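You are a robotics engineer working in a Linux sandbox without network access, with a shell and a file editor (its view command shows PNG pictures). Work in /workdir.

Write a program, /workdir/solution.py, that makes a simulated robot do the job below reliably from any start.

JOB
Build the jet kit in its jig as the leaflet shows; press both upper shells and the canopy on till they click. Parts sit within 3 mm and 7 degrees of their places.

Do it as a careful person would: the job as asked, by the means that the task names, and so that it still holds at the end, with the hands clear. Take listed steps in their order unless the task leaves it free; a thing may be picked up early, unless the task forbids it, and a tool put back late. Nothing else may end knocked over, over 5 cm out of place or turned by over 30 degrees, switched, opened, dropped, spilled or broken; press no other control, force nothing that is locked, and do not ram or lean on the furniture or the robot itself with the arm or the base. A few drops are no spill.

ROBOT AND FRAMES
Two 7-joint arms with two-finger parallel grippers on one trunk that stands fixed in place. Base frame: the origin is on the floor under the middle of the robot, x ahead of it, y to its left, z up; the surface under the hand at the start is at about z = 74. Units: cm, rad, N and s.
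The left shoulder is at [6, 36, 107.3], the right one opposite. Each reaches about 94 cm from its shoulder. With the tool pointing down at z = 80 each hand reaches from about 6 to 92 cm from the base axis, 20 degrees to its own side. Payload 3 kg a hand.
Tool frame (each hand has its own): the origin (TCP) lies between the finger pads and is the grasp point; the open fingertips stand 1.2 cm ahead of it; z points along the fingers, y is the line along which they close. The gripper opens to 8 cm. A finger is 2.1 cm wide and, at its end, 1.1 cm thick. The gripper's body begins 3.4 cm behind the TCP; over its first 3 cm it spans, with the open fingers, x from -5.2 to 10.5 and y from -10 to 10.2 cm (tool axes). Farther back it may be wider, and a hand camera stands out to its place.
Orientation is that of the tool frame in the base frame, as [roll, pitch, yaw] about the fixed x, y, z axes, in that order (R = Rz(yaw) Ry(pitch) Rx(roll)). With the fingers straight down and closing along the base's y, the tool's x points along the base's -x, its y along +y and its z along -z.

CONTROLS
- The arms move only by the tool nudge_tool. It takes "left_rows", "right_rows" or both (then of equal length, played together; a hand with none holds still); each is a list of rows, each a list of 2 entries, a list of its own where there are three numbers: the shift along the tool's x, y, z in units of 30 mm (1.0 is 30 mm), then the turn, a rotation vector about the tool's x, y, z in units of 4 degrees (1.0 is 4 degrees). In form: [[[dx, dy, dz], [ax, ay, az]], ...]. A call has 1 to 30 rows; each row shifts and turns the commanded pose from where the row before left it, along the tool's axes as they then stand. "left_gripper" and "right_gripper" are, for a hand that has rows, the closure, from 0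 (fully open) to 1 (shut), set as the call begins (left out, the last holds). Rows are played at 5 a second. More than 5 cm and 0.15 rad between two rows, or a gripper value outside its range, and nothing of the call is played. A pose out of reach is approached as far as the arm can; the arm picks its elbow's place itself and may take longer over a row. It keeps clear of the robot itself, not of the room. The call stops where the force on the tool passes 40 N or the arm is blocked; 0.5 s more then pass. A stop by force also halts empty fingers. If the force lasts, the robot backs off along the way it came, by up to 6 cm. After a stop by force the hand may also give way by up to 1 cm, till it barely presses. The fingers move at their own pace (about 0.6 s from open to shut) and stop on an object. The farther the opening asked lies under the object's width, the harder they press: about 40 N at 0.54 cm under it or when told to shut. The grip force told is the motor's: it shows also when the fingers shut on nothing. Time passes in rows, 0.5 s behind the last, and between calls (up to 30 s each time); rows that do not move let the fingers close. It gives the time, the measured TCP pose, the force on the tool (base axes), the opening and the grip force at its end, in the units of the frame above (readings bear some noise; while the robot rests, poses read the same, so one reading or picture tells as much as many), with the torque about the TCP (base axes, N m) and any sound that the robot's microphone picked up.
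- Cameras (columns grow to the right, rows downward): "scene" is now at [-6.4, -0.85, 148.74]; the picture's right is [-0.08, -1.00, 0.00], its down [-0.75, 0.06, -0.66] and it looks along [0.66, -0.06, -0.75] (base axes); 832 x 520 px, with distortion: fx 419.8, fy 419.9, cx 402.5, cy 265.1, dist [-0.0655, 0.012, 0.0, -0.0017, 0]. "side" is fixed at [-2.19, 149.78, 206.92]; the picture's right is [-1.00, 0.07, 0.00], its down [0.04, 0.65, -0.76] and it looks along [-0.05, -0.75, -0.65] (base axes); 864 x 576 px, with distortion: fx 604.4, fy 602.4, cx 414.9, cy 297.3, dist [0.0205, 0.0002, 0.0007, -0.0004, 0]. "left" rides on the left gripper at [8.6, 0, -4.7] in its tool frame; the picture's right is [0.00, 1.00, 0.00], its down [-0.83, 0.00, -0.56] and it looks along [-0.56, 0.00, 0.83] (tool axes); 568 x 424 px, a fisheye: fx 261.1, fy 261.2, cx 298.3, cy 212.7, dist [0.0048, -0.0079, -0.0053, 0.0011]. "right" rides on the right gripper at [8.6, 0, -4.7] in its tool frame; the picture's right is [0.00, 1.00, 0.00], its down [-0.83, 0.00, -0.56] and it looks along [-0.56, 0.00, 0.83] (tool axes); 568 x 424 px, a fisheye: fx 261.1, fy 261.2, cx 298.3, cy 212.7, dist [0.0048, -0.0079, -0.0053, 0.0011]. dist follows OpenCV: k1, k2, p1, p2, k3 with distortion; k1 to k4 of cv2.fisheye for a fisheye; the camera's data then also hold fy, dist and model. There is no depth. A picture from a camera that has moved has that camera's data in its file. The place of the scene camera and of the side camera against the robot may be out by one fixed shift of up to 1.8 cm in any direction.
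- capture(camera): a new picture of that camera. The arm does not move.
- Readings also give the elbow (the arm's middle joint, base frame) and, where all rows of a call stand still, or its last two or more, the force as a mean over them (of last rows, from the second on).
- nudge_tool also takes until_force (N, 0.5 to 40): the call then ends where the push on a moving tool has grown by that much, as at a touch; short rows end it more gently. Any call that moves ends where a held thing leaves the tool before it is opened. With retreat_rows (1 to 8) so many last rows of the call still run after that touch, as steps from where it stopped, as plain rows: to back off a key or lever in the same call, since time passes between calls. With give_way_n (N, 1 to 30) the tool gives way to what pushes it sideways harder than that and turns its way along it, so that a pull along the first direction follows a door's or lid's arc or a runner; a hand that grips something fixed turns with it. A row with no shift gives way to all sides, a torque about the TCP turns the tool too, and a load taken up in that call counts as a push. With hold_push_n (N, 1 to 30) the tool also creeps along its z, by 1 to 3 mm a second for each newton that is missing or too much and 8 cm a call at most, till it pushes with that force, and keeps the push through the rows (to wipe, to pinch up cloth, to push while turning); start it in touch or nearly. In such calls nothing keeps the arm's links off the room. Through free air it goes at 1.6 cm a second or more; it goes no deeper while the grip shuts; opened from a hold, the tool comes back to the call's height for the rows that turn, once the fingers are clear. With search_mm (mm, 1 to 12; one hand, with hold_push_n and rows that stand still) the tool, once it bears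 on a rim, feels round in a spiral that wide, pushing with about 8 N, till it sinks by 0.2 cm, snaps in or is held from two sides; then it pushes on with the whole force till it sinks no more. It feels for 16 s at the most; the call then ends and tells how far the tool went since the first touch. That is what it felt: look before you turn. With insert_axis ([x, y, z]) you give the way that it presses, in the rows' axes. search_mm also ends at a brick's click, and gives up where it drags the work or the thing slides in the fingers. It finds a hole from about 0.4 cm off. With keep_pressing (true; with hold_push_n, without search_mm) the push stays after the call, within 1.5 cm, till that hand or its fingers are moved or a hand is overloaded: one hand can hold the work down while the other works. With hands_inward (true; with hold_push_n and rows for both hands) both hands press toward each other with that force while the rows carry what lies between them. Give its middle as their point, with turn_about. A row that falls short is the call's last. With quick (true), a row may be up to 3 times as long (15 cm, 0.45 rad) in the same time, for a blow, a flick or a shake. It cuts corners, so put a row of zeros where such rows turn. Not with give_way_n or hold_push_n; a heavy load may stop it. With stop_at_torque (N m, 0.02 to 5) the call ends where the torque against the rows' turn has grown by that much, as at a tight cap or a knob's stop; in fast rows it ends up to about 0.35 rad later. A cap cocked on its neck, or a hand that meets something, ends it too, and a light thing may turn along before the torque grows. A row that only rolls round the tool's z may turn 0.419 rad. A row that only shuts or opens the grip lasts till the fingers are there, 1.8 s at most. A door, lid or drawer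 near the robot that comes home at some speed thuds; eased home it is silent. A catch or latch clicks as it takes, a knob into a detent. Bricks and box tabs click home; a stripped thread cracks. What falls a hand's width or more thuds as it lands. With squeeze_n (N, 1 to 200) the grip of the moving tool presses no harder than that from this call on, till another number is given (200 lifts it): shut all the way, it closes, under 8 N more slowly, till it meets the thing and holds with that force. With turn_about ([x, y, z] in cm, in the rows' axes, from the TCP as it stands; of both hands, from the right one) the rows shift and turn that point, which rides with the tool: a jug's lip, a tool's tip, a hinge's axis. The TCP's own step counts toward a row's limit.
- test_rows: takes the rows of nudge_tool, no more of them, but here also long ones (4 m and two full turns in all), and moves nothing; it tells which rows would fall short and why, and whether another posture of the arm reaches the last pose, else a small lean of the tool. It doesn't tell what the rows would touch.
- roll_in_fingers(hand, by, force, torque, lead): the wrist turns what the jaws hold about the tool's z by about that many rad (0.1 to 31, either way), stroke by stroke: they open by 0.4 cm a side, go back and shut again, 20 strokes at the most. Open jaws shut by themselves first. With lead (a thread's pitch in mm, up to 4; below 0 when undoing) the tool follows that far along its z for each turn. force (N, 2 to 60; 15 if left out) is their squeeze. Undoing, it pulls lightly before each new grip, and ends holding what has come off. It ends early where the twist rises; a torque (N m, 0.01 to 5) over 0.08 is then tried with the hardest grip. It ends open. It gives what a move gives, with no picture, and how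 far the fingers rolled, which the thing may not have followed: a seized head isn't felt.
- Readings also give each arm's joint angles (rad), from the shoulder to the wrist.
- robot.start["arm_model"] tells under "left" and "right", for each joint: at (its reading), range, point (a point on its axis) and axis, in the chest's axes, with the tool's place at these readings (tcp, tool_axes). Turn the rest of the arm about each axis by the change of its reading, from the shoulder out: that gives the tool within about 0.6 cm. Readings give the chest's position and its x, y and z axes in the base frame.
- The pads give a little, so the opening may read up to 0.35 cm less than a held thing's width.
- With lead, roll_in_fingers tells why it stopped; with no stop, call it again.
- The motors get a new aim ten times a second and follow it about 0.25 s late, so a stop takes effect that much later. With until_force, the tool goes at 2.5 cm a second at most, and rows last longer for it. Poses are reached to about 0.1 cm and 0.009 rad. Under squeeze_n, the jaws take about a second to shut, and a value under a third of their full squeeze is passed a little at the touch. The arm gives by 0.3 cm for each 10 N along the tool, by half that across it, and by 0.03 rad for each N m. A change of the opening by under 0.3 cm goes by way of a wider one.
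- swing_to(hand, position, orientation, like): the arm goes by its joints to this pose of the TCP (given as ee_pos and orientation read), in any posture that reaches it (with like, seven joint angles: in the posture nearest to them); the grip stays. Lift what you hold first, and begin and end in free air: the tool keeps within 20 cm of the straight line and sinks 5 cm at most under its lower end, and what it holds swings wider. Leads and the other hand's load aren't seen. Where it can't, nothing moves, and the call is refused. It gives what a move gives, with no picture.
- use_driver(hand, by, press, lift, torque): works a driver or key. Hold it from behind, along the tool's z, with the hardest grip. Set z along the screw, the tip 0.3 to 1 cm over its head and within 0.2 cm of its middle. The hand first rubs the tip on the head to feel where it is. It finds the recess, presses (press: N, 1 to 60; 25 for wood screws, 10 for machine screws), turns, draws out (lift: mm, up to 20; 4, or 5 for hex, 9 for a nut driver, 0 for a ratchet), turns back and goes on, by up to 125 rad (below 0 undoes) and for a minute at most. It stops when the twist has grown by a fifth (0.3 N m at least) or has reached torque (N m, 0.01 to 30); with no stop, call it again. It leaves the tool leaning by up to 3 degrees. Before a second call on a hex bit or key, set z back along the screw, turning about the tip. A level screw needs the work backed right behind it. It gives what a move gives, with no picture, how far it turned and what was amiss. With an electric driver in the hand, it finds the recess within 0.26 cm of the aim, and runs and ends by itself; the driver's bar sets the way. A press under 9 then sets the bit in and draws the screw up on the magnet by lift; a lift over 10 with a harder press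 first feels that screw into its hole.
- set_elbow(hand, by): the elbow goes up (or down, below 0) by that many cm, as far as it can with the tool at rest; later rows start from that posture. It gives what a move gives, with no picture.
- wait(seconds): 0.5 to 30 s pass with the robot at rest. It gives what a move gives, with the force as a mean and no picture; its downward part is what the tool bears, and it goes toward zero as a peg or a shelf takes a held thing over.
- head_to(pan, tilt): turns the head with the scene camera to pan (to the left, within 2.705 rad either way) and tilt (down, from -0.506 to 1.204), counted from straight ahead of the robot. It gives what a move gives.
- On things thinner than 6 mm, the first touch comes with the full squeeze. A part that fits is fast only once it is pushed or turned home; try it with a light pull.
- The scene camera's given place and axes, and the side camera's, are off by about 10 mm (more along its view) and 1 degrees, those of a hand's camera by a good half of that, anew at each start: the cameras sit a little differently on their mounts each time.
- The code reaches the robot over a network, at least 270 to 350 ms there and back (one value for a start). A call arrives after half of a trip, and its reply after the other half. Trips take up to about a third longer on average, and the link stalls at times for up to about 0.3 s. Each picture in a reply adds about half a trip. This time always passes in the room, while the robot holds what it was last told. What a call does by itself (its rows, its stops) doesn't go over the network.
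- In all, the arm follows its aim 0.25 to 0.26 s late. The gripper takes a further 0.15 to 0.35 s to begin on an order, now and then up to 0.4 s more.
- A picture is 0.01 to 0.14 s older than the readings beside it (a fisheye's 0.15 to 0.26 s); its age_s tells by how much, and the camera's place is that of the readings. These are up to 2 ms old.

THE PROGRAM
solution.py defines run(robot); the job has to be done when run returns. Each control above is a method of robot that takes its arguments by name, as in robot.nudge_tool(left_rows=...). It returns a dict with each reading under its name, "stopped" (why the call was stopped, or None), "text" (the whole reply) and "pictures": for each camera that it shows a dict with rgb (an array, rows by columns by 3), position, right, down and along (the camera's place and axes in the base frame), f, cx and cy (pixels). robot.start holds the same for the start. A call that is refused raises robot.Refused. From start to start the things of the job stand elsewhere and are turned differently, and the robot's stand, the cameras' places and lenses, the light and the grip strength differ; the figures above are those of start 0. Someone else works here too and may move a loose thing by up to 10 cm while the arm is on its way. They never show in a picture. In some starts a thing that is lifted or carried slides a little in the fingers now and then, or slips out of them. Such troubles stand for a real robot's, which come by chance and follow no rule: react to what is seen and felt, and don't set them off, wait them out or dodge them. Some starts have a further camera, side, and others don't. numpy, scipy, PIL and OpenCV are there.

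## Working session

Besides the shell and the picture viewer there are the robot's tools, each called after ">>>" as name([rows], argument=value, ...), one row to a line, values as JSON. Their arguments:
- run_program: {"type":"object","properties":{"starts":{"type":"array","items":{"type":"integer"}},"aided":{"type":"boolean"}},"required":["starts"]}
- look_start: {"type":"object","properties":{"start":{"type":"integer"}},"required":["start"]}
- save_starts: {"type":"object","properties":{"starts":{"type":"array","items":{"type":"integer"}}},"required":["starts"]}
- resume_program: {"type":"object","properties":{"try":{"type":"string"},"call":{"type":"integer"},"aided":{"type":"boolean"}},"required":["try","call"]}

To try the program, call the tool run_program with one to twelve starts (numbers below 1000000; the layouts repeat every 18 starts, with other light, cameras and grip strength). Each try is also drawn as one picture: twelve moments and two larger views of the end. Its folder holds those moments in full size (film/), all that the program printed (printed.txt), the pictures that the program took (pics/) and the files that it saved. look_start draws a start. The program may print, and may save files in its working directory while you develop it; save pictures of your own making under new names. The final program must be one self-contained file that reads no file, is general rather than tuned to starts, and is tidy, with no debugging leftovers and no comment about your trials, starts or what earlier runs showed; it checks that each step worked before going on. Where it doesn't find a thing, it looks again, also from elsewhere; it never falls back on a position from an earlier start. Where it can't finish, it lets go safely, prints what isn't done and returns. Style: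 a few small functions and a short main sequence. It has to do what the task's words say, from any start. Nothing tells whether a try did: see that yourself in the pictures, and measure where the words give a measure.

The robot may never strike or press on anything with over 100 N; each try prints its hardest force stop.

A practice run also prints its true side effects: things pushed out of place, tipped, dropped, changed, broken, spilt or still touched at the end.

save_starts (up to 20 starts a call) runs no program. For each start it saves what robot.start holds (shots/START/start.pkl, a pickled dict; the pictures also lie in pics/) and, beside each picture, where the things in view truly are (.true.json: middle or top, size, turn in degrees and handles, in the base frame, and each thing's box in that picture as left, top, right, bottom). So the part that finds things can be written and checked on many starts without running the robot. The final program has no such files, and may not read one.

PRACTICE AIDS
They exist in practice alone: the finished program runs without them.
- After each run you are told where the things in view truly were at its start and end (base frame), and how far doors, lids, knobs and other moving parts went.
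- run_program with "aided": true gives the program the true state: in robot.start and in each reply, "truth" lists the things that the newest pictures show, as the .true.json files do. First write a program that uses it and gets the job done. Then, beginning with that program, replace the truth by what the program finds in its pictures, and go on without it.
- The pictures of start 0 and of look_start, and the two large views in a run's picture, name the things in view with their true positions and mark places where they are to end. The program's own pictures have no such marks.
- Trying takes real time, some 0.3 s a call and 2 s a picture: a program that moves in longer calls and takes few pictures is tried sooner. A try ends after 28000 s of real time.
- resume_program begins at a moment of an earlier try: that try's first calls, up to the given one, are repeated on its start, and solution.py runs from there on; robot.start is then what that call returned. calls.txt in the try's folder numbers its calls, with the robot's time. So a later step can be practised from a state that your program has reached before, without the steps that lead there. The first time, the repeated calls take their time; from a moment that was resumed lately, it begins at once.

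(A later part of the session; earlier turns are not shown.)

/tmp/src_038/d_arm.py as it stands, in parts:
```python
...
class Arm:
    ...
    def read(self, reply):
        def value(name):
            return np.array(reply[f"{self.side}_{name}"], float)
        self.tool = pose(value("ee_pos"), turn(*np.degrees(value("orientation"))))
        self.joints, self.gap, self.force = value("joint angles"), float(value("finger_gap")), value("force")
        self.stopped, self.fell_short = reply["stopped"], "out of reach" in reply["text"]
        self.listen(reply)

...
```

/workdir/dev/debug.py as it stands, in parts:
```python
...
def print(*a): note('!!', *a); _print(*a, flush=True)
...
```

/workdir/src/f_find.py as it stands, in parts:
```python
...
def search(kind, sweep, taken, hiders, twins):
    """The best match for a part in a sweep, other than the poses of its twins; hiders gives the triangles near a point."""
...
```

>>> run_program(starts=[127,129,132,134,135,136,139,140], aided=true)

```text
start 127: the program ran to its end; ended at 1135 s after 543 calls; force stops 0; side effects: none; picture: runs/039_start127/film.png
truly, at the start (base frame, cm): nose ballast middle [67.8, -6.4, 75.7], turned 107.0 degrees; cockpit tub middle [73.5, 38.5, 76.0], turned -64.0 degrees; ejection seat middle [73.6, 33.2, 76.5], turned 176.0 degrees; ejection seat middle [80.2, -13.4, 76.5], turned -169.0 degrees; air intake middle [64.5, 34.7, 76.1], turned -15.0 degrees; jet engine middle [64.5, -1.2, 76.0], turned -180.0 degrees; exhaust nozzle middle [63.0, -19.1, 76.1], turned 18.0 degrees; port kit wing middle [82.8, -21.0, 76.7], turned -90.0 degrees; tail fin middle [62.5, -31.9, 77.9], turned -90.0 degrees; air intake middle [64.9, 14.8, 76.1], turned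 73.0 degrees; jet engine middle [64.5, -11.0, 76.0], turned -180.0 degrees; exhaust nozzle middle [63.0, -24.9, 76.1], turned 18.0 degrees; starboard kit wing middle [81.7, -31.0, 76.7], turned -90.0 degrees; tail fin middle [67.3, -31.9, 77.9], turned -90.0 degrees; spar carrier middle [89.9, 32.0, 76.2], turned -70.0 degrees; tailplane middle [88.0, 48.1, 75.3], turned -145.0 degrees
truly, at the end (base frame, cm): nose ballast middle [67.6, -6.1, 75.7], turned 106.0 degrees; cockpit tub middle [73.6, 38.7, 76.0], turned -64.0 degrees; ejection seat middle [73.6, 33.4, 76.5], turned 176.0 degrees; ejection seat middle [79.9, -13.2, 76.5], turned -169.0 degrees; air intake middle [64.5, 35.0, 76.1], turned -15.0 degrees; jet engine middle [64.2, -0.9, 76.0], turned 0.0 degrees; exhaust nozzle middle [62.7, -18.8, 76.1], turned 179.0 degrees; port kit wing middle [65.2, 3.8, 78.4], turned -90.0 degrees; tail fin middle [72.5, -6.0, 83.3], turned -90.0 degrees; air intake middle [64.8, 15.0, 76.1], turned 73.0 degrees; jet engine middle [64.2, -10.7, 76.0], turned 0.0 degrees; exhaust nozzle middle [62.7, -24.6, 76.1], turned 2.0 degrees; starboard kit wing middle [85.3, 3.8, 78.4], turned -90.0 degrees; tail fin middle [77.7, -5.9, 83.3], turned -90.0 degrees; spar carrier middle [75.3, 4.9, 78.8], turned 90.0 degrees; tailplane middle [86.3, 48.5, 75.1], turned -116.0 degrees
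Trying again, as I let go.
Trying again, as I let go.
The jet is built.

start 129: the program ran to its end; ended at 2053 s after 840 calls; force stops 0; side effects: none; picture: runs/039_start129/film.png
truly, at the start (base frame, cm): nose ballast middle [38.8, 12.8, 75.7], turned 0.0 degrees; cockpit tub middle [34.0, 7.0, 76.0], turned -1.0 degrees; ejection seat middle [64.2, 6.9, 76.5], turned 120.0 degrees; ejection seat middle [33.6, -28.6, 76.5], turned -10.0 degrees; air intake middle [58.1, 46.4, 75.1], turned 155.0 degrees; jet engine middle [39.5, -6.2, 76.0], turned 180.0 degrees; exhaust nozzle middle [38.0, -24.1, 76.1], turned 18.0 degrees; port kit wing middle [57.8, -26.0, 76.7], turned -90.0 degrees; tail fin middle [37.5, -37.0, 77.9], turned -90.0 degrees; air intake middle [31.1, 14.4, 74.7], turned 65.0 degrees; jet engine middle [39.5, -16.0, 76.0], turned 180.0 degrees; exhaust nozzle middle [38.0, -29.9, 76.1], turned 18.0 degrees; starboard kit wing middle [56.7, -36.0, 76.7], turned -90.0 degrees; tail fin middle [42.3, -37.0, 77.9], turned -90.0 degrees; spar carrier middle [55.6, 27.6, 76.2], turned 112.0 degrees; tailplane middle [56.7, 37.0, 75.9], turned -90.0 degrees
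truly, at the end (base frame, cm): nose ballast middle [38.8, 12.8, 75.7], turned 0.0 degrees; cockpit tub middle [34.0, 7.0, 76.0], turned -1.0 degrees; ejection seat middle [64.2, 6.9, 76.5], turned 120.0 degrees; ejection seat middle [33.5, -28.6, 76.5], turned -10.0 degrees; air intake middle [58.1, 46.4, 75.1], turned 155.0 degrees; jet engine middle [39.5, -6.2, 76.0], turned 180.0 degrees; exhaust nozzle middle [38.0, -24.1, 76.1], turned 179.0 degrees; port kit wing middle [40.5, -1.4, 78.3], turned -90.0 degrees; tail fin middle [47.9, -11.1, 83.3], turned -90.0 degrees; air intake middle [31.1, 14.4, 74.7], turned 65.0 degrees; jet engine middle [39.5, -16.0, 76.0], turned 180.0 degrees; exhaust nozzle middle [38.0, -29.9, 76.1], turned 179.0 degrees; starboard kit wing middle [68.1, -38.2, 75.4], turned -70.0 degrees; tail fin middle [53.1, -11.1, 83.3], turned -90.0 degrees; spar carrier middle [50.5, -0.3, 78.8], turned 90.0 degrees; tailplane middle [56.7, 37.1, 75.9], turned -90.0 degrees
Trying again, as I let go.
Trying again, as I let go.
Trying again, as the fingers met something on their way round the starboard wing.
The jet is built.

start 132: the program ran to its end; ended at 4080 s after 1443 calls; force stops 0; side effects: kit engine0 on the floor; picture: runs/039_start132/film.png
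truly, at the start (base frame, cm): nose ballast middle [48.6, 4.5, 75.7], turned 144.0 degrees; cockpit tub middle [53.0, 10.8, 76.0], turned 6.0 degrees; ejection seat middle [46.1, -17.0, 75.5], turned -64.0 degrees; ejection seat middle [46.1, 31.5, 74.7], turned -163.0 degrees; air intake middle [72.1, 26.0, 76.1], turned -75.0 degrees; jet engine middle [54.5, -1.2, 76.0], turned -180.0 degrees; exhaust nozzle middle [53.0, -19.1, 76.1], turned 18.0 degrees; port kit wing middle [72.8, -21.0, 76.7], turned -90.0 degrees; tail fin middle [52.5, -31.9, 77.9], turned -90.0 degrees; air intake middle [81.7, 49.9, 74.7], turned -32.0 degrees; jet engine middle [54.5, -11.0, 76.0], turned -180.0 degrees; exhaust nozzle middle [53.0, -24.9, 76.1], turned 18.0 degrees; starboard kit wing middle [71.7, -31.0, 76.7], turned -90.0 degrees; tail fin middle [57.3, -31.9, 77.9], turned -90.0 degrees; spar carrier middle [80.2, 33.1, 76.2], turned -85.0 degrees; tailplane middle [69.3, 50.9, 75.1], turned -165.0 degrees
truly, at the end (base frame, cm): nose ballast middle [46.2, 6.7, 74.8], turned -175.0 degrees; cockpit tub middle [52.9, 10.8, 76.0], turned 6.0 degrees; ejection seat middle [46.1, -17.0, 75.5], turned -64.0 degrees; ejection seat middle [46.1, 31.5, 74.7], turned -163.0 degrees; air intake middle [72.0, 26.0, 76.1], turned -75.0 degrees; jet engine middle [15.6, -14.9, 1.0], turned -16.0 degrees; exhaust nozzle middle [53.0, -19.1, 76.1], turned 178.0 degrees; port kit wing middle [55.5, 4.0, 75.6], turned -91.0 degrees; tail fin middle [52.5, -31.9, 77.9], turned -90.0 degrees; air intake middle [81.7, 49.9, 74.7], turned -32.0 degrees; jet engine middle [54.5, -11.0, 76.0], turned -180.0 degrees; exhaust nozzle middle [53.0, -24.9, 76.1], turned 178.0 degrees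; starboard kit wing middle [75.3, 3.7, 76.6], turned -89.0 degrees; tail fin middle [57.3, -31.9, 77.9], turned -90.0 degrees; spar carrier middle [65.6, 4.7, 79.2], turned -90.0 degrees; tailplane middle [69.3, 50.9, 75.1], turned -165.0 degrees
Trying again, as the left hand did not get through.
Trying again, as the fingers met something on their way round the spar.
Trying again, as the fingers met something on their way round the spar.
Trying again, as no hand can get at the rear shell.
Trying again, as no hand can get at the rear shell.
Trying again, as no hand can get at the rear shell.
Trying again, as no hand can get at the rear shell.
Trying again, as no hand can get at the rear shell.
Trying again, as no hand can get at the rear shell.
Trying again, as no hand can get at the rear shell.
Trying again, as no hand can get at the rear shell.
Trying again, as no hand can get at the rear shell.
Trying again, as no hand can get at the rear shell.
Trying again, as I let go.
Trying again, as the left hand did not get through.
Trying again, as the port wing does not sit in the fingers as it should.
The starboard wing needs a closer look.
The starboard wing needs a closer look.
Trying again, as the starboard wing does not sit in the fingers as it should.
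The jet is built.

start 134: the program ran to its end; ended at 1951 s after 820 calls; force stops 0; side effects: none; picture: runs/039_start134/film.png
truly, at the start (base frame, cm): nose ballast middle [58.8, 6.2, 75.7], turned 8.0 degrees; cockpit tub middle [51.4, 10.1, 76.0], turned 82.0 degrees; ejection seat middle [61.8, 30.2, 76.5], turned -5.0 degrees; ejection seat middle [59.8, -27.0, 76.5], turned 131.0 degrees; air intake middle [72.7, 24.2, 76.1], turned 115.0 degrees; jet engine middle [54.5, -1.2, 76.0], turned -180.0 degrees; exhaust nozzle middle [53.0, -19.1, 76.1], turned 18.0 degrees; port kit wing middle [72.8, -21.0, 76.7], turned -90.0 degrees; tail fin middle [52.5, -31.9, 77.9], turned -90.0 degrees; air intake middle [78.9, 17.9, 76.1], turned 25.0 degrees; jet engine middle [54.5, -11.0, 76.0], turned -180.0 degrees; exhaust nozzle middle [53.0, -24.9, 76.1], turned 18.0 degrees; starboard kit wing middle [71.7, -31.0, 76.7], turned -90.0 degrees; tail fin middle [57.3, -31.9, 77.9], turned -90.0 degrees; spar carrier middle [72.7, 32.0, 76.2], turned -90.0 degrees; tailplane middle [51.2, 45.6, 75.9], turned 180.0 degrees
truly, at the end (base frame, cm): nose ballast middle [58.9, 6.2, 75.7], turned 7.0 degrees; cockpit tub middle [51.2, 10.5, 76.0], turned 79.0 degrees; ejection seat middle [61.2, 17.6, 76.5], turned 68.0 degrees; ejection seat middle [59.8, -27.0, 76.5], turned 131.0 degrees; air intake middle [72.7, 24.2, 76.1], turned 115.0 degrees; jet engine middle [54.6, -1.8, 76.0], turned -180.0 degrees; exhaust nozzle middle [53.0, -19.1, 76.1], turned 164.0 degrees; port kit wing middle [51.7, 4.8, 75.4], turned -86.0 degrees; tail fin middle [63.0, -6.3, 83.3], turned -90.0 degrees; air intake middle [78.9, 17.9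, 76.1], turned 25.0 degrees; jet engine middle [54.5, -11.0, 76.0], turned -180.0 degrees; exhaust nozzle middle [53.0, -24.9, 76.1], turned 165.0 degrees; starboard kit wing middle [75.5, 3.3, 78.3], turned -91.0 degrees; tail fin middle [66.9, -19.6, 77.4], turned -98.0 degrees; spar carrier middle [65.5, 4.6, 78.8], turned -91.0 degrees; tailplane middle [51.2, 45.6, 75.9], turned 180.0 degrees
Trying again, as the left hand did not get through.
Trying again, as I let go.
Trying again, as I let go.
The jet is built.

start 135: the program ran to its end; ended at 2245 s after 1000 calls; force stops 0; side effects: none; picture: runs/039_start135/film.png
truly, at the start (base frame, cm): nose ballast middle [69.0, 22.9, 75.7], turned -145.0 degrees; cockpit tub middle [65.8, 2.1, 76.0], turned -170.0 degrees; ejection seat middle [78.9, 17.2, 76.5], turned 28.0 degrees; ejection seat middle [63.2, -2.5, 76.5], turned -141.0 degrees; air intake middle [73.5, 40.0, 74.7], turned -10.0 degrees; jet engine middle [64.5, -11.2, 76.0], turned -180.0 degrees; exhaust nozzle middle [63.0, -29.1, 76.1], turned 18.0 degrees; port kit wing middle [82.8, -31.0, 76.7], turned -90.0 degrees; tail fin middle [62.5, -41.9, 77.9], turned -90.0 degrees; air intake middle [83.0, 12.7, 76.1], turned 77.0 degrees; jet engine middle [64.5, -21.0, 76.0], turned -180.0 degrees; exhaust nozzle middle [63.0, -34.9, 76.1], turned 18.0 degrees; starboard kit wing middle [81.7, -41.0, 76.7], turned -90.0 degrees; tail fin middle [67.3, -41.9, 77.9], turned -90.0 degrees; spar carrier middle [82.7, 22.0, 76.2], turned -90.0 degrees; tailplane middle [89.1, 39.1, 75.4], turned 39.0 degrees
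truly, at the end (base frame, cm): nose ballast middle [68.5, 22.9, 75.7], turned -145.0 degrees; cockpit tub middle [65.5, 2.1, 76.0], turned -169.0 degrees; ejection seat middle [78.4, 17.4, 76.5], turned 28.0 degrees; ejection seat middle [63.0, -2.5, 76.5], turned -140.0 degrees; air intake middle [73.5, 40.0, 74.7], turned -10.0 degrees; jet engine middle [64.3, -11.2, 76.0], turned 1.0 degrees; exhaust nozzle middle [63.1, -29.1, 76.1], turned 179.0 degrees; port kit wing middle [72.0, -18.8, 86.4], turned -62.0 degrees; tail fin middle [72.3, -16.4, 83.4], turned -90.0 degrees; air intake middle [82.5, 12.9, 76.1], turned 77.0 degrees; jet engine middle [64.4, -21.0, 76.0], turned -179.0 degrees; exhaust nozzle middle [63.1, -34.9, 76.1], turned 18.0 degrees; starboard kit wing middle [85.2, -6.2, 78.3], turned -90.0 degrees; tail fin middle [77.5, -16.2, 83.3], turned -90.0 degrees; spar carrier middle [75.1, -5.2, 78.8], turned -90.0 degrees; tailplane middle [88.2, 40.9, 75.1], turned 40.0 degrees
Trying again, as I let go.
Trying again, as the fin does not go in.
Trying again, as I let go.
The fin needs a closer look.
The fin needs a closer look.
The jet is built.

start 136: the program ran to its end; ended at 1509 s after 623 calls; force stops 0; side effects: none; picture: runs/039_start136/film.png
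truly, at the start (base frame, cm): nose ballast middle [30.7, -8.2, 75.7], turned -143.0 degrees; cockpit tub middle [26.4, 13.0, 75.0], turned -90.0 degrees; ejection seat middle [38.4, 32.1, 76.5], turned -107.0 degrees; ejection seat middle [47.6, -13.3, 76.5], turned -91.0 degrees; air intake middle [54.9, 19.6, 76.1], turned 2.0 degrees; jet engine middle [34.5, -1.2, 76.0], turned -180.0 degrees; exhaust nozzle middle [33.0, -19.1, 76.1], turned 18.0 degrees; port kit wing middle [52.8, -21.0, 76.7], turned -90.0 degrees; tail fin middle [32.5, -31.9, 77.9], turned -90.0 degrees; air intake middle [36.4, 11.1, 76.1], turned 130.0 degrees; jet engine middle [34.5, -11.0, 76.0], turned -180.0 degrees; exhaust nozzle middle [33.0, -24.9, 76.1], turned 18.0 degrees; starboard kit wing middle [51.7, -31.0, 76.7], turned -90.0 degrees; tail fin middle [37.3, -31.9, 77.9], turned -90.0 degrees; spar carrier middle [53.3, 33.1, 76.2], turned -104.0 degrees; tailplane middle [51.7, 42.1, 75.9], turned -90.0 degrees
truly, at the end (base frame, cm): nose ballast middle [30.7, -8.2, 75.7], turned -143.0 degrees; cockpit tub middle [26.4, 13.0, 75.0], turned -90.0 degrees; ejection seat middle [38.4, 32.1, 76.5], turned -107.0 degrees; ejection seat middle [47.6, -13.3, 76.5], turned -91.0 degrees; air intake middle [55.2, 19.7, 75.7], turned 4.0 degrees; jet engine middle [34.5, -1.2, 76.0], turned -3.0 degrees; exhaust nozzle middle [33.0, -19.1, 76.1], turned 18.0 degrees; port kit wing middle [35.6, 3.8, 77.4], turned -92.0 degrees; tail fin middle [32.5, -31.9, 77.9], turned -90.0 degrees; air intake middle [36.4, 11.1, 76.1], turned 130.0 degrees; jet engine middle [34.5, -11.0, 76.0], turned -180.0 degrees; exhaust nozzle middle [33.0, -24.9, 76.1], turned 18.0 degrees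; starboard kit wing middle [51.7, -31.0, 76.7], turned -90.0 degrees; tail fin middle [37.3, -31.9, 77.9], turned -90.0 degrees; spar carrier middle [45.5, 4.7, 78.9], turned -91.0 degrees; tailplane middle [51.7, 42.1, 75.9], turned -90.0 degrees
Trying again, as the left hand did not get through.
The jet is built.

start 139: the program ran to its end; ended at 4233 s after 1907 calls; force stops 1, the hardest at 56 N; side effects: none; picture: runs/039_start139/film.png
truly, at the start (base frame, cm): nose ballast middle [31.4, 0.2, 75.7], turned 9.0 degrees; cockpit tub middle [29.3, 16.7, 76.0], turned 165.0 degrees; ejection seat middle [27.4, -0.1, 75.5], turned -78.0 degrees; ejection seat middle [58.4, 33.3, 76.5], turned -170.0 degrees; air intake middle [52.5, 30.3, 76.1], turned 2.0 degrees; jet engine middle [34.5, 3.8, 76.0], turned 180.0 degrees; exhaust nozzle middle [33.0, -14.1, 76.1], turned 18.0 degrees; port kit wing middle [52.8, -16.0, 76.7], turned -90.0 degrees; tail fin middle [32.5, -27.0, 77.9], turned -90.0 degrees; air intake middle [46.0, 42.6, 76.1], turned 107.0 degrees; jet engine middle [34.5, -6.0, 76.0], turned 180.0 degrees; exhaust nozzle middle [33.0, -19.9, 76.1], turned 18.0 degrees; starboard kit wing middle [51.7, -26.0, 76.7], turned -90.0 degrees; tail fin middle [37.3, -27.0, 77.9], turned -90.0 degrees; spar carrier middle [52.7, 37.0, 76.2], turned -90.0 degrees; tailplane middle [51.6, 55.8, 75.1], turned 1.0 degrees
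truly, at the end (base frame, cm): nose ballast middle [32.0, 0.2, 75.7], turned 10.0 degrees; cockpit tub middle [29.8, 16.7, 76.0], turned 165.0 degrees; ejection seat middle [27.4, -0.1, 75.5], turned -78.0 degrees; ejection seat middle [58.8, 33.5, 76.5], turned -169.0 degrees; air intake middle [52.8, 30.4, 76.1], turned 3.0 degrees; jet engine middle [35.1, 3.8, 76.0], turned 1.0 degrees; exhaust nozzle middle [33.9, -14.0, 76.1], turned 81.0 degrees; port kit wing middle [45.3, -13.6, 75.4], turned -88.0 degrees; tail fin middle [53.2, -1.4, 75.2], turned -30.0 degrees; air intake middle [46.4, 42.6, 76.1], turned 107.0 degrees; jet engine middle [35.4, -6.1, 76.0], turned -179.0 degrees; exhaust nozzle middle [33.8, -19.9, 76.1], turned 1.0 degrees; starboard kit wing middle [56.4, 9.4, 75.6], turned -90.0 degrees; tail fin middle [60.0, -5.2, 75.2], turned -147.0 degrees; spar carrier middle [43.7, 8.8, 79.8], turned -102.0 degrees; tailplane middle [51.8, 56.1, 75.1], turned 2.0 degrees
Trying again, as I let go.
Trying again, as I let go.
Trying again, as the right hand cannot get to its place.
Trying again, as the fingers did not close on the port wing.
The hull has ridden up on the jig.
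Trying again, as the fingers did not close on the port wing.
Trying again, as the fingers did not close on the port wing.
Trying again, as the fingers did not close on the port wing.
The hull has ridden up on the jig.
The fin needs a closer look.
The fin needs a closer look.
The starboard wing needs a closer look.
Trying again, as the fingers did not close on the starboard wing.
Trying again, as the fingers did not close on the starboard wing.
The fin needs a closer look.
The fin needs a closer look.
The starboard wing needs a closer look.
Trying again, as the fingers did not close on the fin.
Trying again, as the fin does not go in.
A shell or the canopy was not heard to click in again.
The jet is built.

start 140: the program ran to its end; ended at 1431 s after 647 calls; force stops 0; side effects: none; picture: runs/039_start140/film.png
truly, at the start (base frame, cm): nose ballast middle [62.8, 4.5, 75.7], turned -76.0 degrees; cockpit tub middle [63.0, 17.2, 76.0], turned 47.0 degrees; ejection seat middle [56.2, -2.5, 75.5], turned 32.0 degrees; ejection seat middle [72.5, -25.0, 76.5], turned 2.0 degrees; air intake middle [70.1, 31.8, 76.1], turned 179.0 degrees; jet engine middle [64.5, -1.2, 76.0], turned 180.0 degrees; exhaust nozzle middle [63.0, -19.1, 76.1], turned 18.0 degrees; port kit wing middle [82.8, -21.0, 76.7], turned -90.0 degrees; tail fin middle [62.5, -32.0, 77.9], turned -90.0 degrees; air intake middle [89.6, 14.7, 76.1], turned 134.0 degrees; jet engine middle [64.5, -11.0, 76.0], turned 180.0 degrees; exhaust nozzle middle [63.0, -24.9, 76.1], turned 18.0 degrees; starboard kit wing middle [81.7, -31.0, 76.7], turned -90.0 degrees; tail fin middle [67.3, -32.0, 77.9], turned -90.0 degrees; spar carrier middle [81.1, 26.7, 76.2],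 turned 81.0 degrees; tailplane middle [82.8, 52.1, 75.0], turned -17.0 degrees
truly, at the end (base frame, cm): nose ballast middle [62.4, 4.6, 75.7], turned -77.0 degrees; cockpit tub middle [62.9, 17.3, 76.0], turned 46.0 degrees; ejection seat middle [59.8, -5.9, 76.5], turned 1.0 degrees; ejection seat middle [71.7, -25.0, 76.5], turned 1.0 degrees; air intake middle [70.4, 31.8, 76.1], turned 178.0 degrees; jet engine middle [63.9, -1.1, 76.0], turned -1.0 degrees; exhaust nozzle middle [62.3, -18.9, 76.1], turned 179.0 degrees; port kit wing middle [64.9, 3.6, 78.4], turned -91.0 degrees; tail fin middle [72.6, -6.2, 83.3], turned -90.0 degrees; air intake middle [89.4, 14.3, 76.1], turned 133.0 degrees; jet engine middle [63.8, -10.9, 76.0], turned 179.0 degrees; exhaust nozzle middle [62.1, -24.7, 76.1], turned 17.0 degrees; starboard kit wing middle [85.0, 3.4, 78.4], turned -91.0 degrees; tail fin middle [77.4, -6.2, 83.3], turned -90.0 degrees; spar carrier middle [75.1, 4.6, 78.8], turned 89.0 degrees; tailplane middle [83.5, 52.8, 75.0], turned -8.0 degrees
Trying again, as I let go.
Trying again, as I let go.
The jet is built.
```

```bash
cd /workdir; grep -vE "review|inhand|misfit|wide|rub|settle|found|track|held" runs/039_start132/notes.txt | cut -c1-230 | sed -n '1,75p'; echo ======; grep -vE "review|inhand|misfit|wide|rub|settle|found|track|held" runs/039_start136/notes.txt | cut -c1-230 | sed -n '1,70p'
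```

```text
44 mat [65.45, 10.09, 75.0] [0.02 0.01 -0.03|-0.0 0.1 0.0] missing []
44 --- 9 spar
50 close rear shell q0.48
50   located 
65 gap rear shell -0.19 (-1.4 -0.8 -0.1) [-0.01 0.07 -0.03|-0.0 -0.0 -0.0]
68 !! Trying again, as the left hand did not get through.
86 close rear shell q0.10
100 close rear shell q0.21
106 close rear shell q0.21
192 close spar q0.30
206 close spar q0.34
212 close spar q0.35
218 close spar q0.35
218   located TRUE[-0.07 -0.04  0.03] dyaw-180 tilt10/10
224 close spar q0.35
238 close spar q0.34
244 close spar q0.34
250 close spar q0.34
250   located TRUE[-0.07 -0.03  0.02] dyaw-180 tilt10/9
250 plan left w2.8 tcp[-0.  -0.   2.6] lean9/0 c1.0 from[-21.1  13.8   0.2]
257 !! Trying again, as the fingers met something on their way round the spar.
277 close spar q0.40
291 close spar q0.48
291   located TRUE[-0.05 -0.03  0.02] dyaw179 tilt1/0
297 close spar q0.48
297   located TRUE[-0.06 -0.03  0.02] dyaw180 tilt1/0
297 plan left w2.8 tcp[-0.  -0.   2.6] lean0/0 c0.9 from[-20.5  13.5   0. ]
301 !! Trying again, as the fingers met something on their way round the spar.
321 close spar q0.57
321   located TRUE[-0.06 -0.08  0.02] dyaw180 tilt0/0
321 plan left w2.8 tcp[-0.   0.   2.9] lean0/0 c1.2 from[-20.5  13.5   0. ]
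332 gap spar -0.13 (0.1 0.7 0.0) [-0.06 -0.08 -0.03|-0.0 -0.2 0.1]
342 touch spar [0.02 -0.05 0.39|-0.1 -0.0 0.2] (0.5 0.5 -0.1)
344 touch spar [-0.00 -0.05 -0.00|0.0 -0.0 0.2] (0.0 0.3 0.2)
352 sits spar q0.49 q0.49 [-0.00 -0.03 0.02|-0.1 -0.2 -0.0]
352 => OK spar TRUE[-0.05 -0.01  0.04] dyaw-0 tilt0/0 cpu421 real1293
364 sits spar q0.53 q0.53 [-0.01 -0.02 0.02|-0.1 -0.0 -0.1]
364 --- 11 rear shell
410 close rear shell q0.34
448   located 
448 !! Trying again, as no hand can get at the rear shell.
458 close rear shell q0.33
473 close rear shell q0.33
479 close rear shell q0.32
485 close rear shell q0.34
485   located 
485 !! Trying again, as no hand can get at the rear shell.
495 close rear shell q0.32
510 close rear shell q0.32
516 close rear shell q0.32
522 close rear shell q0.26
522   located 
522 !! Trying again, as no hand can get at the rear shell.
532 close rear shell q0.32
547 close rear shell q0.33
553 close rear shell q0.32
559 close rear shell q0.33
559   located 
559 !! Trying again, as no hand can get at the rear shell.
569 close rear shell q0.33
584 close rear shell q0.33
590 close rear shell q0.33
596 close rear shell q0.27
596   located 
596 !! Trying again, as no hand can get at the rear shell.
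606 close rear shell q0.33
621 close rear shell q0.32
627 close rear shell q0.33
633 close rear shell q0.34
633   located 
633 !! Trying again, as no hand can get at the rear shell.
643 close rear shell q0.32
658 close rear shell q0.32
664 close rear shell q0.34
670 close rear shell q0.26
======
44 mat [45.41, 9.97, 75.0] [-0.01 0.03 -0.03|-0.0 0.0 -0.1] missing []
44 --- 9 spar
50 close rear shell q0.49
50   located 
62 gap rear shell -0.15 (-0.8 0.6 0.4) [0.03 -0.03 0.02|0.3 -0.1 0.4]
65 HEARD ['heard: thud']
65 !! Trying again, as the left hand did not get through.
83 close rear shell q0.02
97 close rear shell q0.27
103 close rear shell q0.27
103   located 
109 close intake q0.46
109   located TRUE[ 0.02 -0.15 -0.05] dyaw-180 tilt0/5
115 close spar q0.64
115   located TRUE[0.02 0.04 0.02] dyaw0 tilt0/0
115 plan left w2.8 tcp[-0.  -0.   2.6] lean0/0 c0.9 from[-23.2   7.9   0. ]
128 gap spar -0.08 (0.7 0.3 -0.4) [0.01 0.05 0.01|-0.0 -0.0 -0.0]
138 touch spar [0.00 -0.01 0.42|0.3 0.3 -0.3] (0.1 1.0 0.3)
140 touch spar [-0.01 0.01 -0.00|0.2 -0.2 -0.3] (-0.9 -0.2 -0.8)
148 sits spar q0.49 q0.49 [0.01 0.01 0.02|-0.3 -0.1 -0.4]
148 => OK spar TRUE[-0.03  0.07  0.02] dyaw0 tilt0/0 cpu182 real611
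160 sits spar q0.56 q0.56 [-0.00 0.03 -0.05|0.0 0.4 -0.3]
160 --- 11 rear shell
166 close rear shell q0.27
180 close rear shell q0.29
186 close rear shell q0.48
186   located 
186 shove rear shell False (0.2 -1.0 0.0) (-12.4 13.2 6.0)
191 shoved False (0.9 -4.9 -0.1) (-0.5 -0.7 -0.6)
198 close rear shell q0.16
212 close rear shell q0.28
218 close rear shell q0.48
218   located 
218 shove rear shell True (0.2 -1.0 0.0) (-1.3 15.3 5.9)
223 shoved True (0.9 -4.9 -1.6) (0.3 -0.3 0.1)
230 close rear shell q0.50
230   located 
230 shove rear shell False (0.2 -1.0 0.0) (-10.2 13.2 4.2)
236 shoved False (0.9 -4.8 -0.0) (0.3 0.3 0.5)
243 close rear shell q0.50
243   located 
243 shove rear shell False (-0.2 -1.0 0.0) (-6.7 17.6 4.2)
248 shoved False (-0.8 -4.9 0.1) (-0.3 0.0 -0.1)
255 close rear shell q0.22
269 close rear shell q0.51
269   located 
269 shove rear shell False (0.2 1.0 0.0) (16.5 13.0 4.1)
275 shoved False (0.9 4.8 0.0) (0.0 -0.8 0.6)
282 close rear shell q0.52
282   located 
282 shove rear shell False (-0.2 -1.0 0.0) (-9.1 17.6 4.2)
290 shoved False (-0.8 -4.9 -0.0) (0.5 0.4 0.9)
297 close rear shell q0.31
311 close rear shell q0.52
311   located 
311 shove rear shell False (0.2 -1.0 0.0) (-8.1 13.2 4.2)
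319 shoved False (0.8 -4.8 -0.0) (0.1 0.1 0.1)
326 close rear shell q0.51
326   located 
326 shove rear shell False (-0.2 1.0 0.0) (17.6 17.5 4.2)
331 shoved False (-0.8 4.7 -0.1) (-0.2 0.2 -0.4)
338 close rear shell q0.19
352 close rear shell q0.52
352   located 
352 shove rear shell True (-0.2 1.0 0.0) (6.9 15.6 4.8)
360 shoved True (-0.8 4.8 -0.4) (1.3 -1.2 3.4)
367 close rear shell q0.53
367   located 
367 shove rear shell True (0.2 -1.0 0.0) (2.2 14.8 4.7)
375 shoved True (-0.0 -0.2 -0.4) (1.2 -0.6 0.8)
```

```bash
cd /workdir; for r in 039_start132:64:70 039_start136:61:67 038_start0:476:482; do IFS=: read a b c <<< $r; echo == $a; awk -v b=$b -v c=$c '$1>=b && $1<=c' runs/$a/replies.txt | cut -c1-420; grep -E "via|held rear|plan" runs/$a/notes.txt | head -3; done; grep -n -B6 -A3 "did not get" runs/039_start134/notes.txt | cut -c1-200; grep -c "gap rear shell" runs/03[3-9]*/notes.txt | tr '\n' ' '
```

```text
== 039_start132
64 147.4 nudge l 2 {} [77.04, 1.74, 79.31] [-0.8, 0.2, 0.6] [0.02, 0.02, -0.05] 4.29 | 
65 149.2 nudge l 3 {'squeeze_n': 35, 'left_gripper': 1.0} [77.03, 1.75, 79.29] [-0.02, 0.02, -0.04] [-0.01, -0.02, 0.02] 2.09 | 
67 151.8 nudge l 6 {'until_force': 10} [77.04, 1.82, 82.31] [-0.2, 0.6, 0.1] [0.01, 0.01, 0.02] 2.09 | 
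68 156.1 nudge l 28 {} [83.01, 39.98, 95.29] [0.2, 1.8, 0.5] [-0.13, -0.06, 0.01] 0.0 | stopped in row 17 (left hand): the held thing left the tool; the commanded pose is now the measured one
69 157.3 nudge l 2 {} [83.04, 39.64, 95.25] [-0.13, -0.13, 0.05] [0.0, -0.01, 0.0] 0.0 | 
70 160.0 nudge l 9 {} [67.87, 37.08, 115.81] [-0.42, -0.13, -0.1] [-0.01, -0.02, 0.01] 0.0 | 
44 found tailplane q0.55
66 held rear shell 1.00 0.46 0.85 [0.01 0.01 0.07|-0.1 0.3 -0.1]
250 plan left w2.8 tcp[-0.  -0.   2.6] lean9/0 c1.0 from[-21.1  13.8   0.2]
== 039_start136
61 137.9 nudge l 2 {} [57.45, 9.98, 79.13] [0.6, -1.3, -1.4] [0.06, -0.01, 0.01] 4.29 | 
62 139.7 nudge l 3 {'squeeze_n': 35, 'left_gripper': 1.0} [57.45, 9.98, 79.13] [0.14, 0.09, -0.02] [0.02, -0.03, -0.01] 2.13 | 
64 142.5 nudge l 7 {'until_force': 10} [57.38, 9.95, 82.22] [-0.8, 0.4, -0.5] [0.04, 0.03, -0.01] 2.13 | 
65 145.5 nudge l 23 {} [61.73, 30.06, 90.52] [0.0, 0.9, -1.1] [-0.08, 0.03, -0.01] 0.02 | heard: thud stopped in row 11 (left hand): the held thing left the tool; the commanded pose is now the measured one
66 146.7 nudge l 2 {} [61.72, 29.84, 90.51] [0.11, 0.15, -0.04] [0.03, 0.0, -0.01] 0.02 | 
67 149.2 nudge l 8 {} [58.03, 32.85, 113.48] [-0.47, -0.24, 0.72] [0.02, -0.01, -0.02] 0.02 | 
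44 found tailplane q0.69
63 held rear shell 1.00 0.46 0.91 [-0.04 -0.09 -0.01|0.1 -0.2 0.7]
77 review tailplane q0.62 0.11
== 038_start0
476 1054.6 nudge r 2 {} [77.1, -8.15, 79.39] [0.0, -0.4, -0.7] [-0.01, 0.04, -0.01] 4.29 | 
477 1057.0 nudge r 3 {'squeeze_n': 35, 'right_gripper': 1.0} [77.11, -8.1, 79.42] [0.1, 0.16, -0.06] [-0.01, 0.03, 0.02] 2.09 | 
479 1059.7 nudge r 6 {'until_force': 10} [77.09, -8.11, 82.46] [0.0, -0.6, -0.8] [0.03, -0.04, -0.03] 2.09 | 
480 1062.0 nudge r 30 {} [77.0, -6.41, 88.69] [-1.0, 0.0, -0.9] [-0.01, 0.01, 0.04] 0.0 | stopped in row 8 (right hand): the held thing left the tool; the commanded pose is now the measured one
481 1063.2 nudge l 2 {} [42.0, 35.98, 137.29] [-0.1, -0.05, -0.37] [0.0, -0.03, 0.0] 8.03 | 
482 1064.4 nudge r 2 {} [76.99, -6.44, 88.67] [0.04, 0.26, 0.09] [0.02, -0.01, 0.01] 0.0 | 
44 found tailplane q0.63
164 via tub left w5.9 tcp[ 0.   -0.52  0.  ] lean30/48 c15.8 from[  1.1 -12.9   2.1]
208 via tub right w5.5 tcp[-0.   -1.19  2.16] lean30/60 c10.4 from[  0.2 -12.9   1.3]
39-118 misfit rear shell [-39.15 1.07 -2.54|-0.1 -0.0 -90.2]
40-118 plan left w2.3 tcp[ 5.8  -0.    4.15] lean0/0 c0.8 from[-29.9   9.9  -0. ]
41-129 gap rear shell -0.16 (-0.7 -0.2 0.1) [-0.02 -0.02 0.01|0.0 -0.0 0.1]
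42-130   inhand 
43-130 held rear shell 1.00 0.52 0.74 [0.09 -0.03 0.05|-0.2 -0.1 0.2]
44-132 STOP nudge_tool stopped in row 10 (left hand): the held thing left the tool; the commanded pose is now the measured one 
45:132 !! Trying again, as the left hand did not get through.
46-146 review rear shell q0.02 0.53
47-152 close rear shell q0.02
48-160 wide rear shell 0 q0.49
runs/033_start72/notes.txt:2 runs/033_start73/notes.txt:0 runs/033_start75/notes.txt:2 runs/033_start76/notes.txt:3 runs/033_start81/notes.txt:0 runs/033_start82/notes.txt:2 runs/033_start85/notes.txt:2 runs/033_start89/notes.txt:0 runs/034_start73/notes.txt:3 runs/034_start74/notes.txt:0 runs/034_start77/notes.txt:3 runs/034_start81/notes.txt:4 runs/034_start82/notes.txt:2 runs/034_start83/notes.txt:4 runs/034_start85/notes.txt:2 runs/034_start86/notes.txt:3 runs/035_start100/notes.txt:2 runs/035_start103/notes.txt:2 runs/035_start104/notes.txt:2 runs/035_start91/notes.txt:2 runs/035_start92/notes.txt:2 runs/035_start94/notes.txt:2 runs/035_start95/notes.txt:2 runs/035_start99/notes.txt:2 runs/036_start108/notes.txt:1 runs/036_start110/notes.txt:2 runs/036_start111/notes.txt:3 runs/036_start113/notes.txt:3 runs/036_start114/notes.txt:1 runs/036_start116/notes.txt:2 runs/036_start119/notes.txt:3 runs/036_start123/notes.txt:3 runs/037_start0/notes.txt:0 runs/038_start0/notes.txt:2 runs/038_start12/notes.txt:1 runs/038_start15/notes.txt:1 runs/038_start6/notes.txt:1 runs/038_start7/notes.txt:1 runs/039_start127/notes.txt:2 runs/039_start129/notes.txt:2 runs/039_start132/notes.txt:1 runs/039_start134/notes.txt:3 runs/039_start135/notes.txt:2 runs/039_start136/notes.txt:1 runs/039_start139/notes.txt:2 runs/039_start140/notes.txt:2 
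```

```bash
cd /workdir; cat > /tmp/d1.py <<'E'
import glob,re,os,collections
L=collections.Counter(); D=collections.Counter()
for run in sorted(glob.glob('runs/03[3-9]_*')):
    if not os.path.exists(run+'/replies.txt'): continue
    N=open(run+'/notes.txt').read().splitlines(); R=open(run+'/replies.txt').read().splitlines()
    lifts=[(int(l.split()[0]),re.match(r'\d+ held ([a-z ]+) ',l)[1].strip()) for l in N if re.match(r'\d+ held ',l)]
    planted=[int(l.split()[0]) for l in N if ' DROP ' in l]
    for n,k in lifts: L[k]+=1
    for l in R:
        if 'left the tool' in l:
            n=int(l.split()[0])
            if any(abs(n-p)<3 for p in planted): continue
            prev=[x for x in lifts if x[0]<=n]
            if prev: D[prev[-1][1]]+=1; print(run[5:],n,prev[-1][1],'calls after lift',n-prev[-1][0],re.search(r'row \d+',l)[0],l.split()[4])
print({k:(D[k],L[k]) for k in L})
E
python3 /tmp/d1.py; sed -n '/^def rear_shell_bodies/,/^def fin/p' src/b_shapes.py
```

```text
033_start72 90 tailplane calls after lift 1 row 6 6
033_start82 410 nozzle calls after lift 2 row 6 10
033_start82 569 nozzle calls after lift 100 row 3 3
034_start74 184 seat calls after lift 2 row 14 14
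034_start81 398 engine calls after lift 60 row 3 3
034_start81 433 engine calls after lift 95 row 3 3
034_start81 551 rear shell calls after lift 2 row 13 16
034_start83 525 rear shell calls after lift 2 row 11 30
034_start85 116 ballast calls after lift 2 row 1 2
034_start85 698 canopy calls after lift 2 row 8 10
034_start85 778 canopy calls after lift 2 row 8 10
035_start103 653 nozzle calls after lift 2 row 10 10
035_start95 401 engine calls after lift 1 row 6 6
035_start95 444 engine calls after lift 2 row 10 10
035_start95 1184 port wing calls after lift 1 row 7 7
038_start0 480 rear shell calls after lift 2 row 8 30
039_start132 68 rear shell calls after lift 2 row 17 28
039_start132 868 starboard wing calls after lift 1 row 7 9
039_start134 132 rear shell calls after lift 2 row 10 20
039_start136 65 rear shell calls after lift 2 row 11 23
{'rear shell': (6, 85), 'tailplane': (1, 30), 'spar': (0, 54), 'canopy': (2, 37), 'front shell': (0, 31), 'fin': (0, 80), 'nozzle': (3, 75), 'nose cone': (0, 20), 'starboard wing': (1, 59), 'port wing': (1, 36), 'seat': (1, 57), 'tub': (0, 29), 'ballast': (1, 39), 'intake': (0, 56), 'engine': (4, 48)}
def rear_shell_bodies():
    def half_width(x):
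        return np.interp(x, (14.6, 18.15), (4.29, 3.85))

    def roof(x, height):
        inner = half_width(x) - 1
        rise = np.degrees(np.arcsin((1.5 / height) ** (1 / .37)))
        return arch(x, half_width(x), height, .37, 0, (rise, 180 - rise), 11) + [
            (x, -inner, 1.5), (x, -inner, 2.4), (x, inner, 2.4), (x, inner, 1.5)]

    skirts = [loft([[(x, half_width(x) - d, z) for d, z in ((0, low), (.05, 1.5), (1, 1.5), (1, low))] for x in ends], "grey")
              for *ends, low in ((0, 3.87, 0), (3.87, 6.15, 1.3), (6.15, 14.8, 0), (14.8, 18.15, .9))]
    spine = [arch(x, w, h, .54, 2.6, count=11)
             for x, w, h in ((0, 1.2, 1.54), (3, 1.2, 1.52), (6, 1.15, 1.3), (9.5, 1, 1.05), (13.6, .55, .36))]
    return [loft([roof(0, 2.8), roof(14.6, 2.77), roof(18.15, 2.65)], "grey"), loft(spine, "grey"),
            *both_sides(*skirts, pocket(15.28, 2.62, (3.72, .85), (3.35, .47), 2.4, 3.61, "grey", 2.8))]


def canopy_bodies():
    stations = ((-3.28, .7), (-3.15, .8), (-2.12, 1.66), (-1.99, 1.7), (0, 1.82), (.13, 1.82), (2.2, 1.75), (3.17, 1.42), (3.3, 1.39))
    paints = ["iron", "glass", "iron", "glass", "iron", "glass", "glass", "iron"]
    corners, faces = loft([arch(x, 1.56, height, .57) for x, height in stations], paints, capped=False)
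    del faces[12::13]
    return [(corners, faces), *both_sides(block(0, 1.45, 6.6, .26, 0, .2, "iron"))]


def fin_bodies():
```

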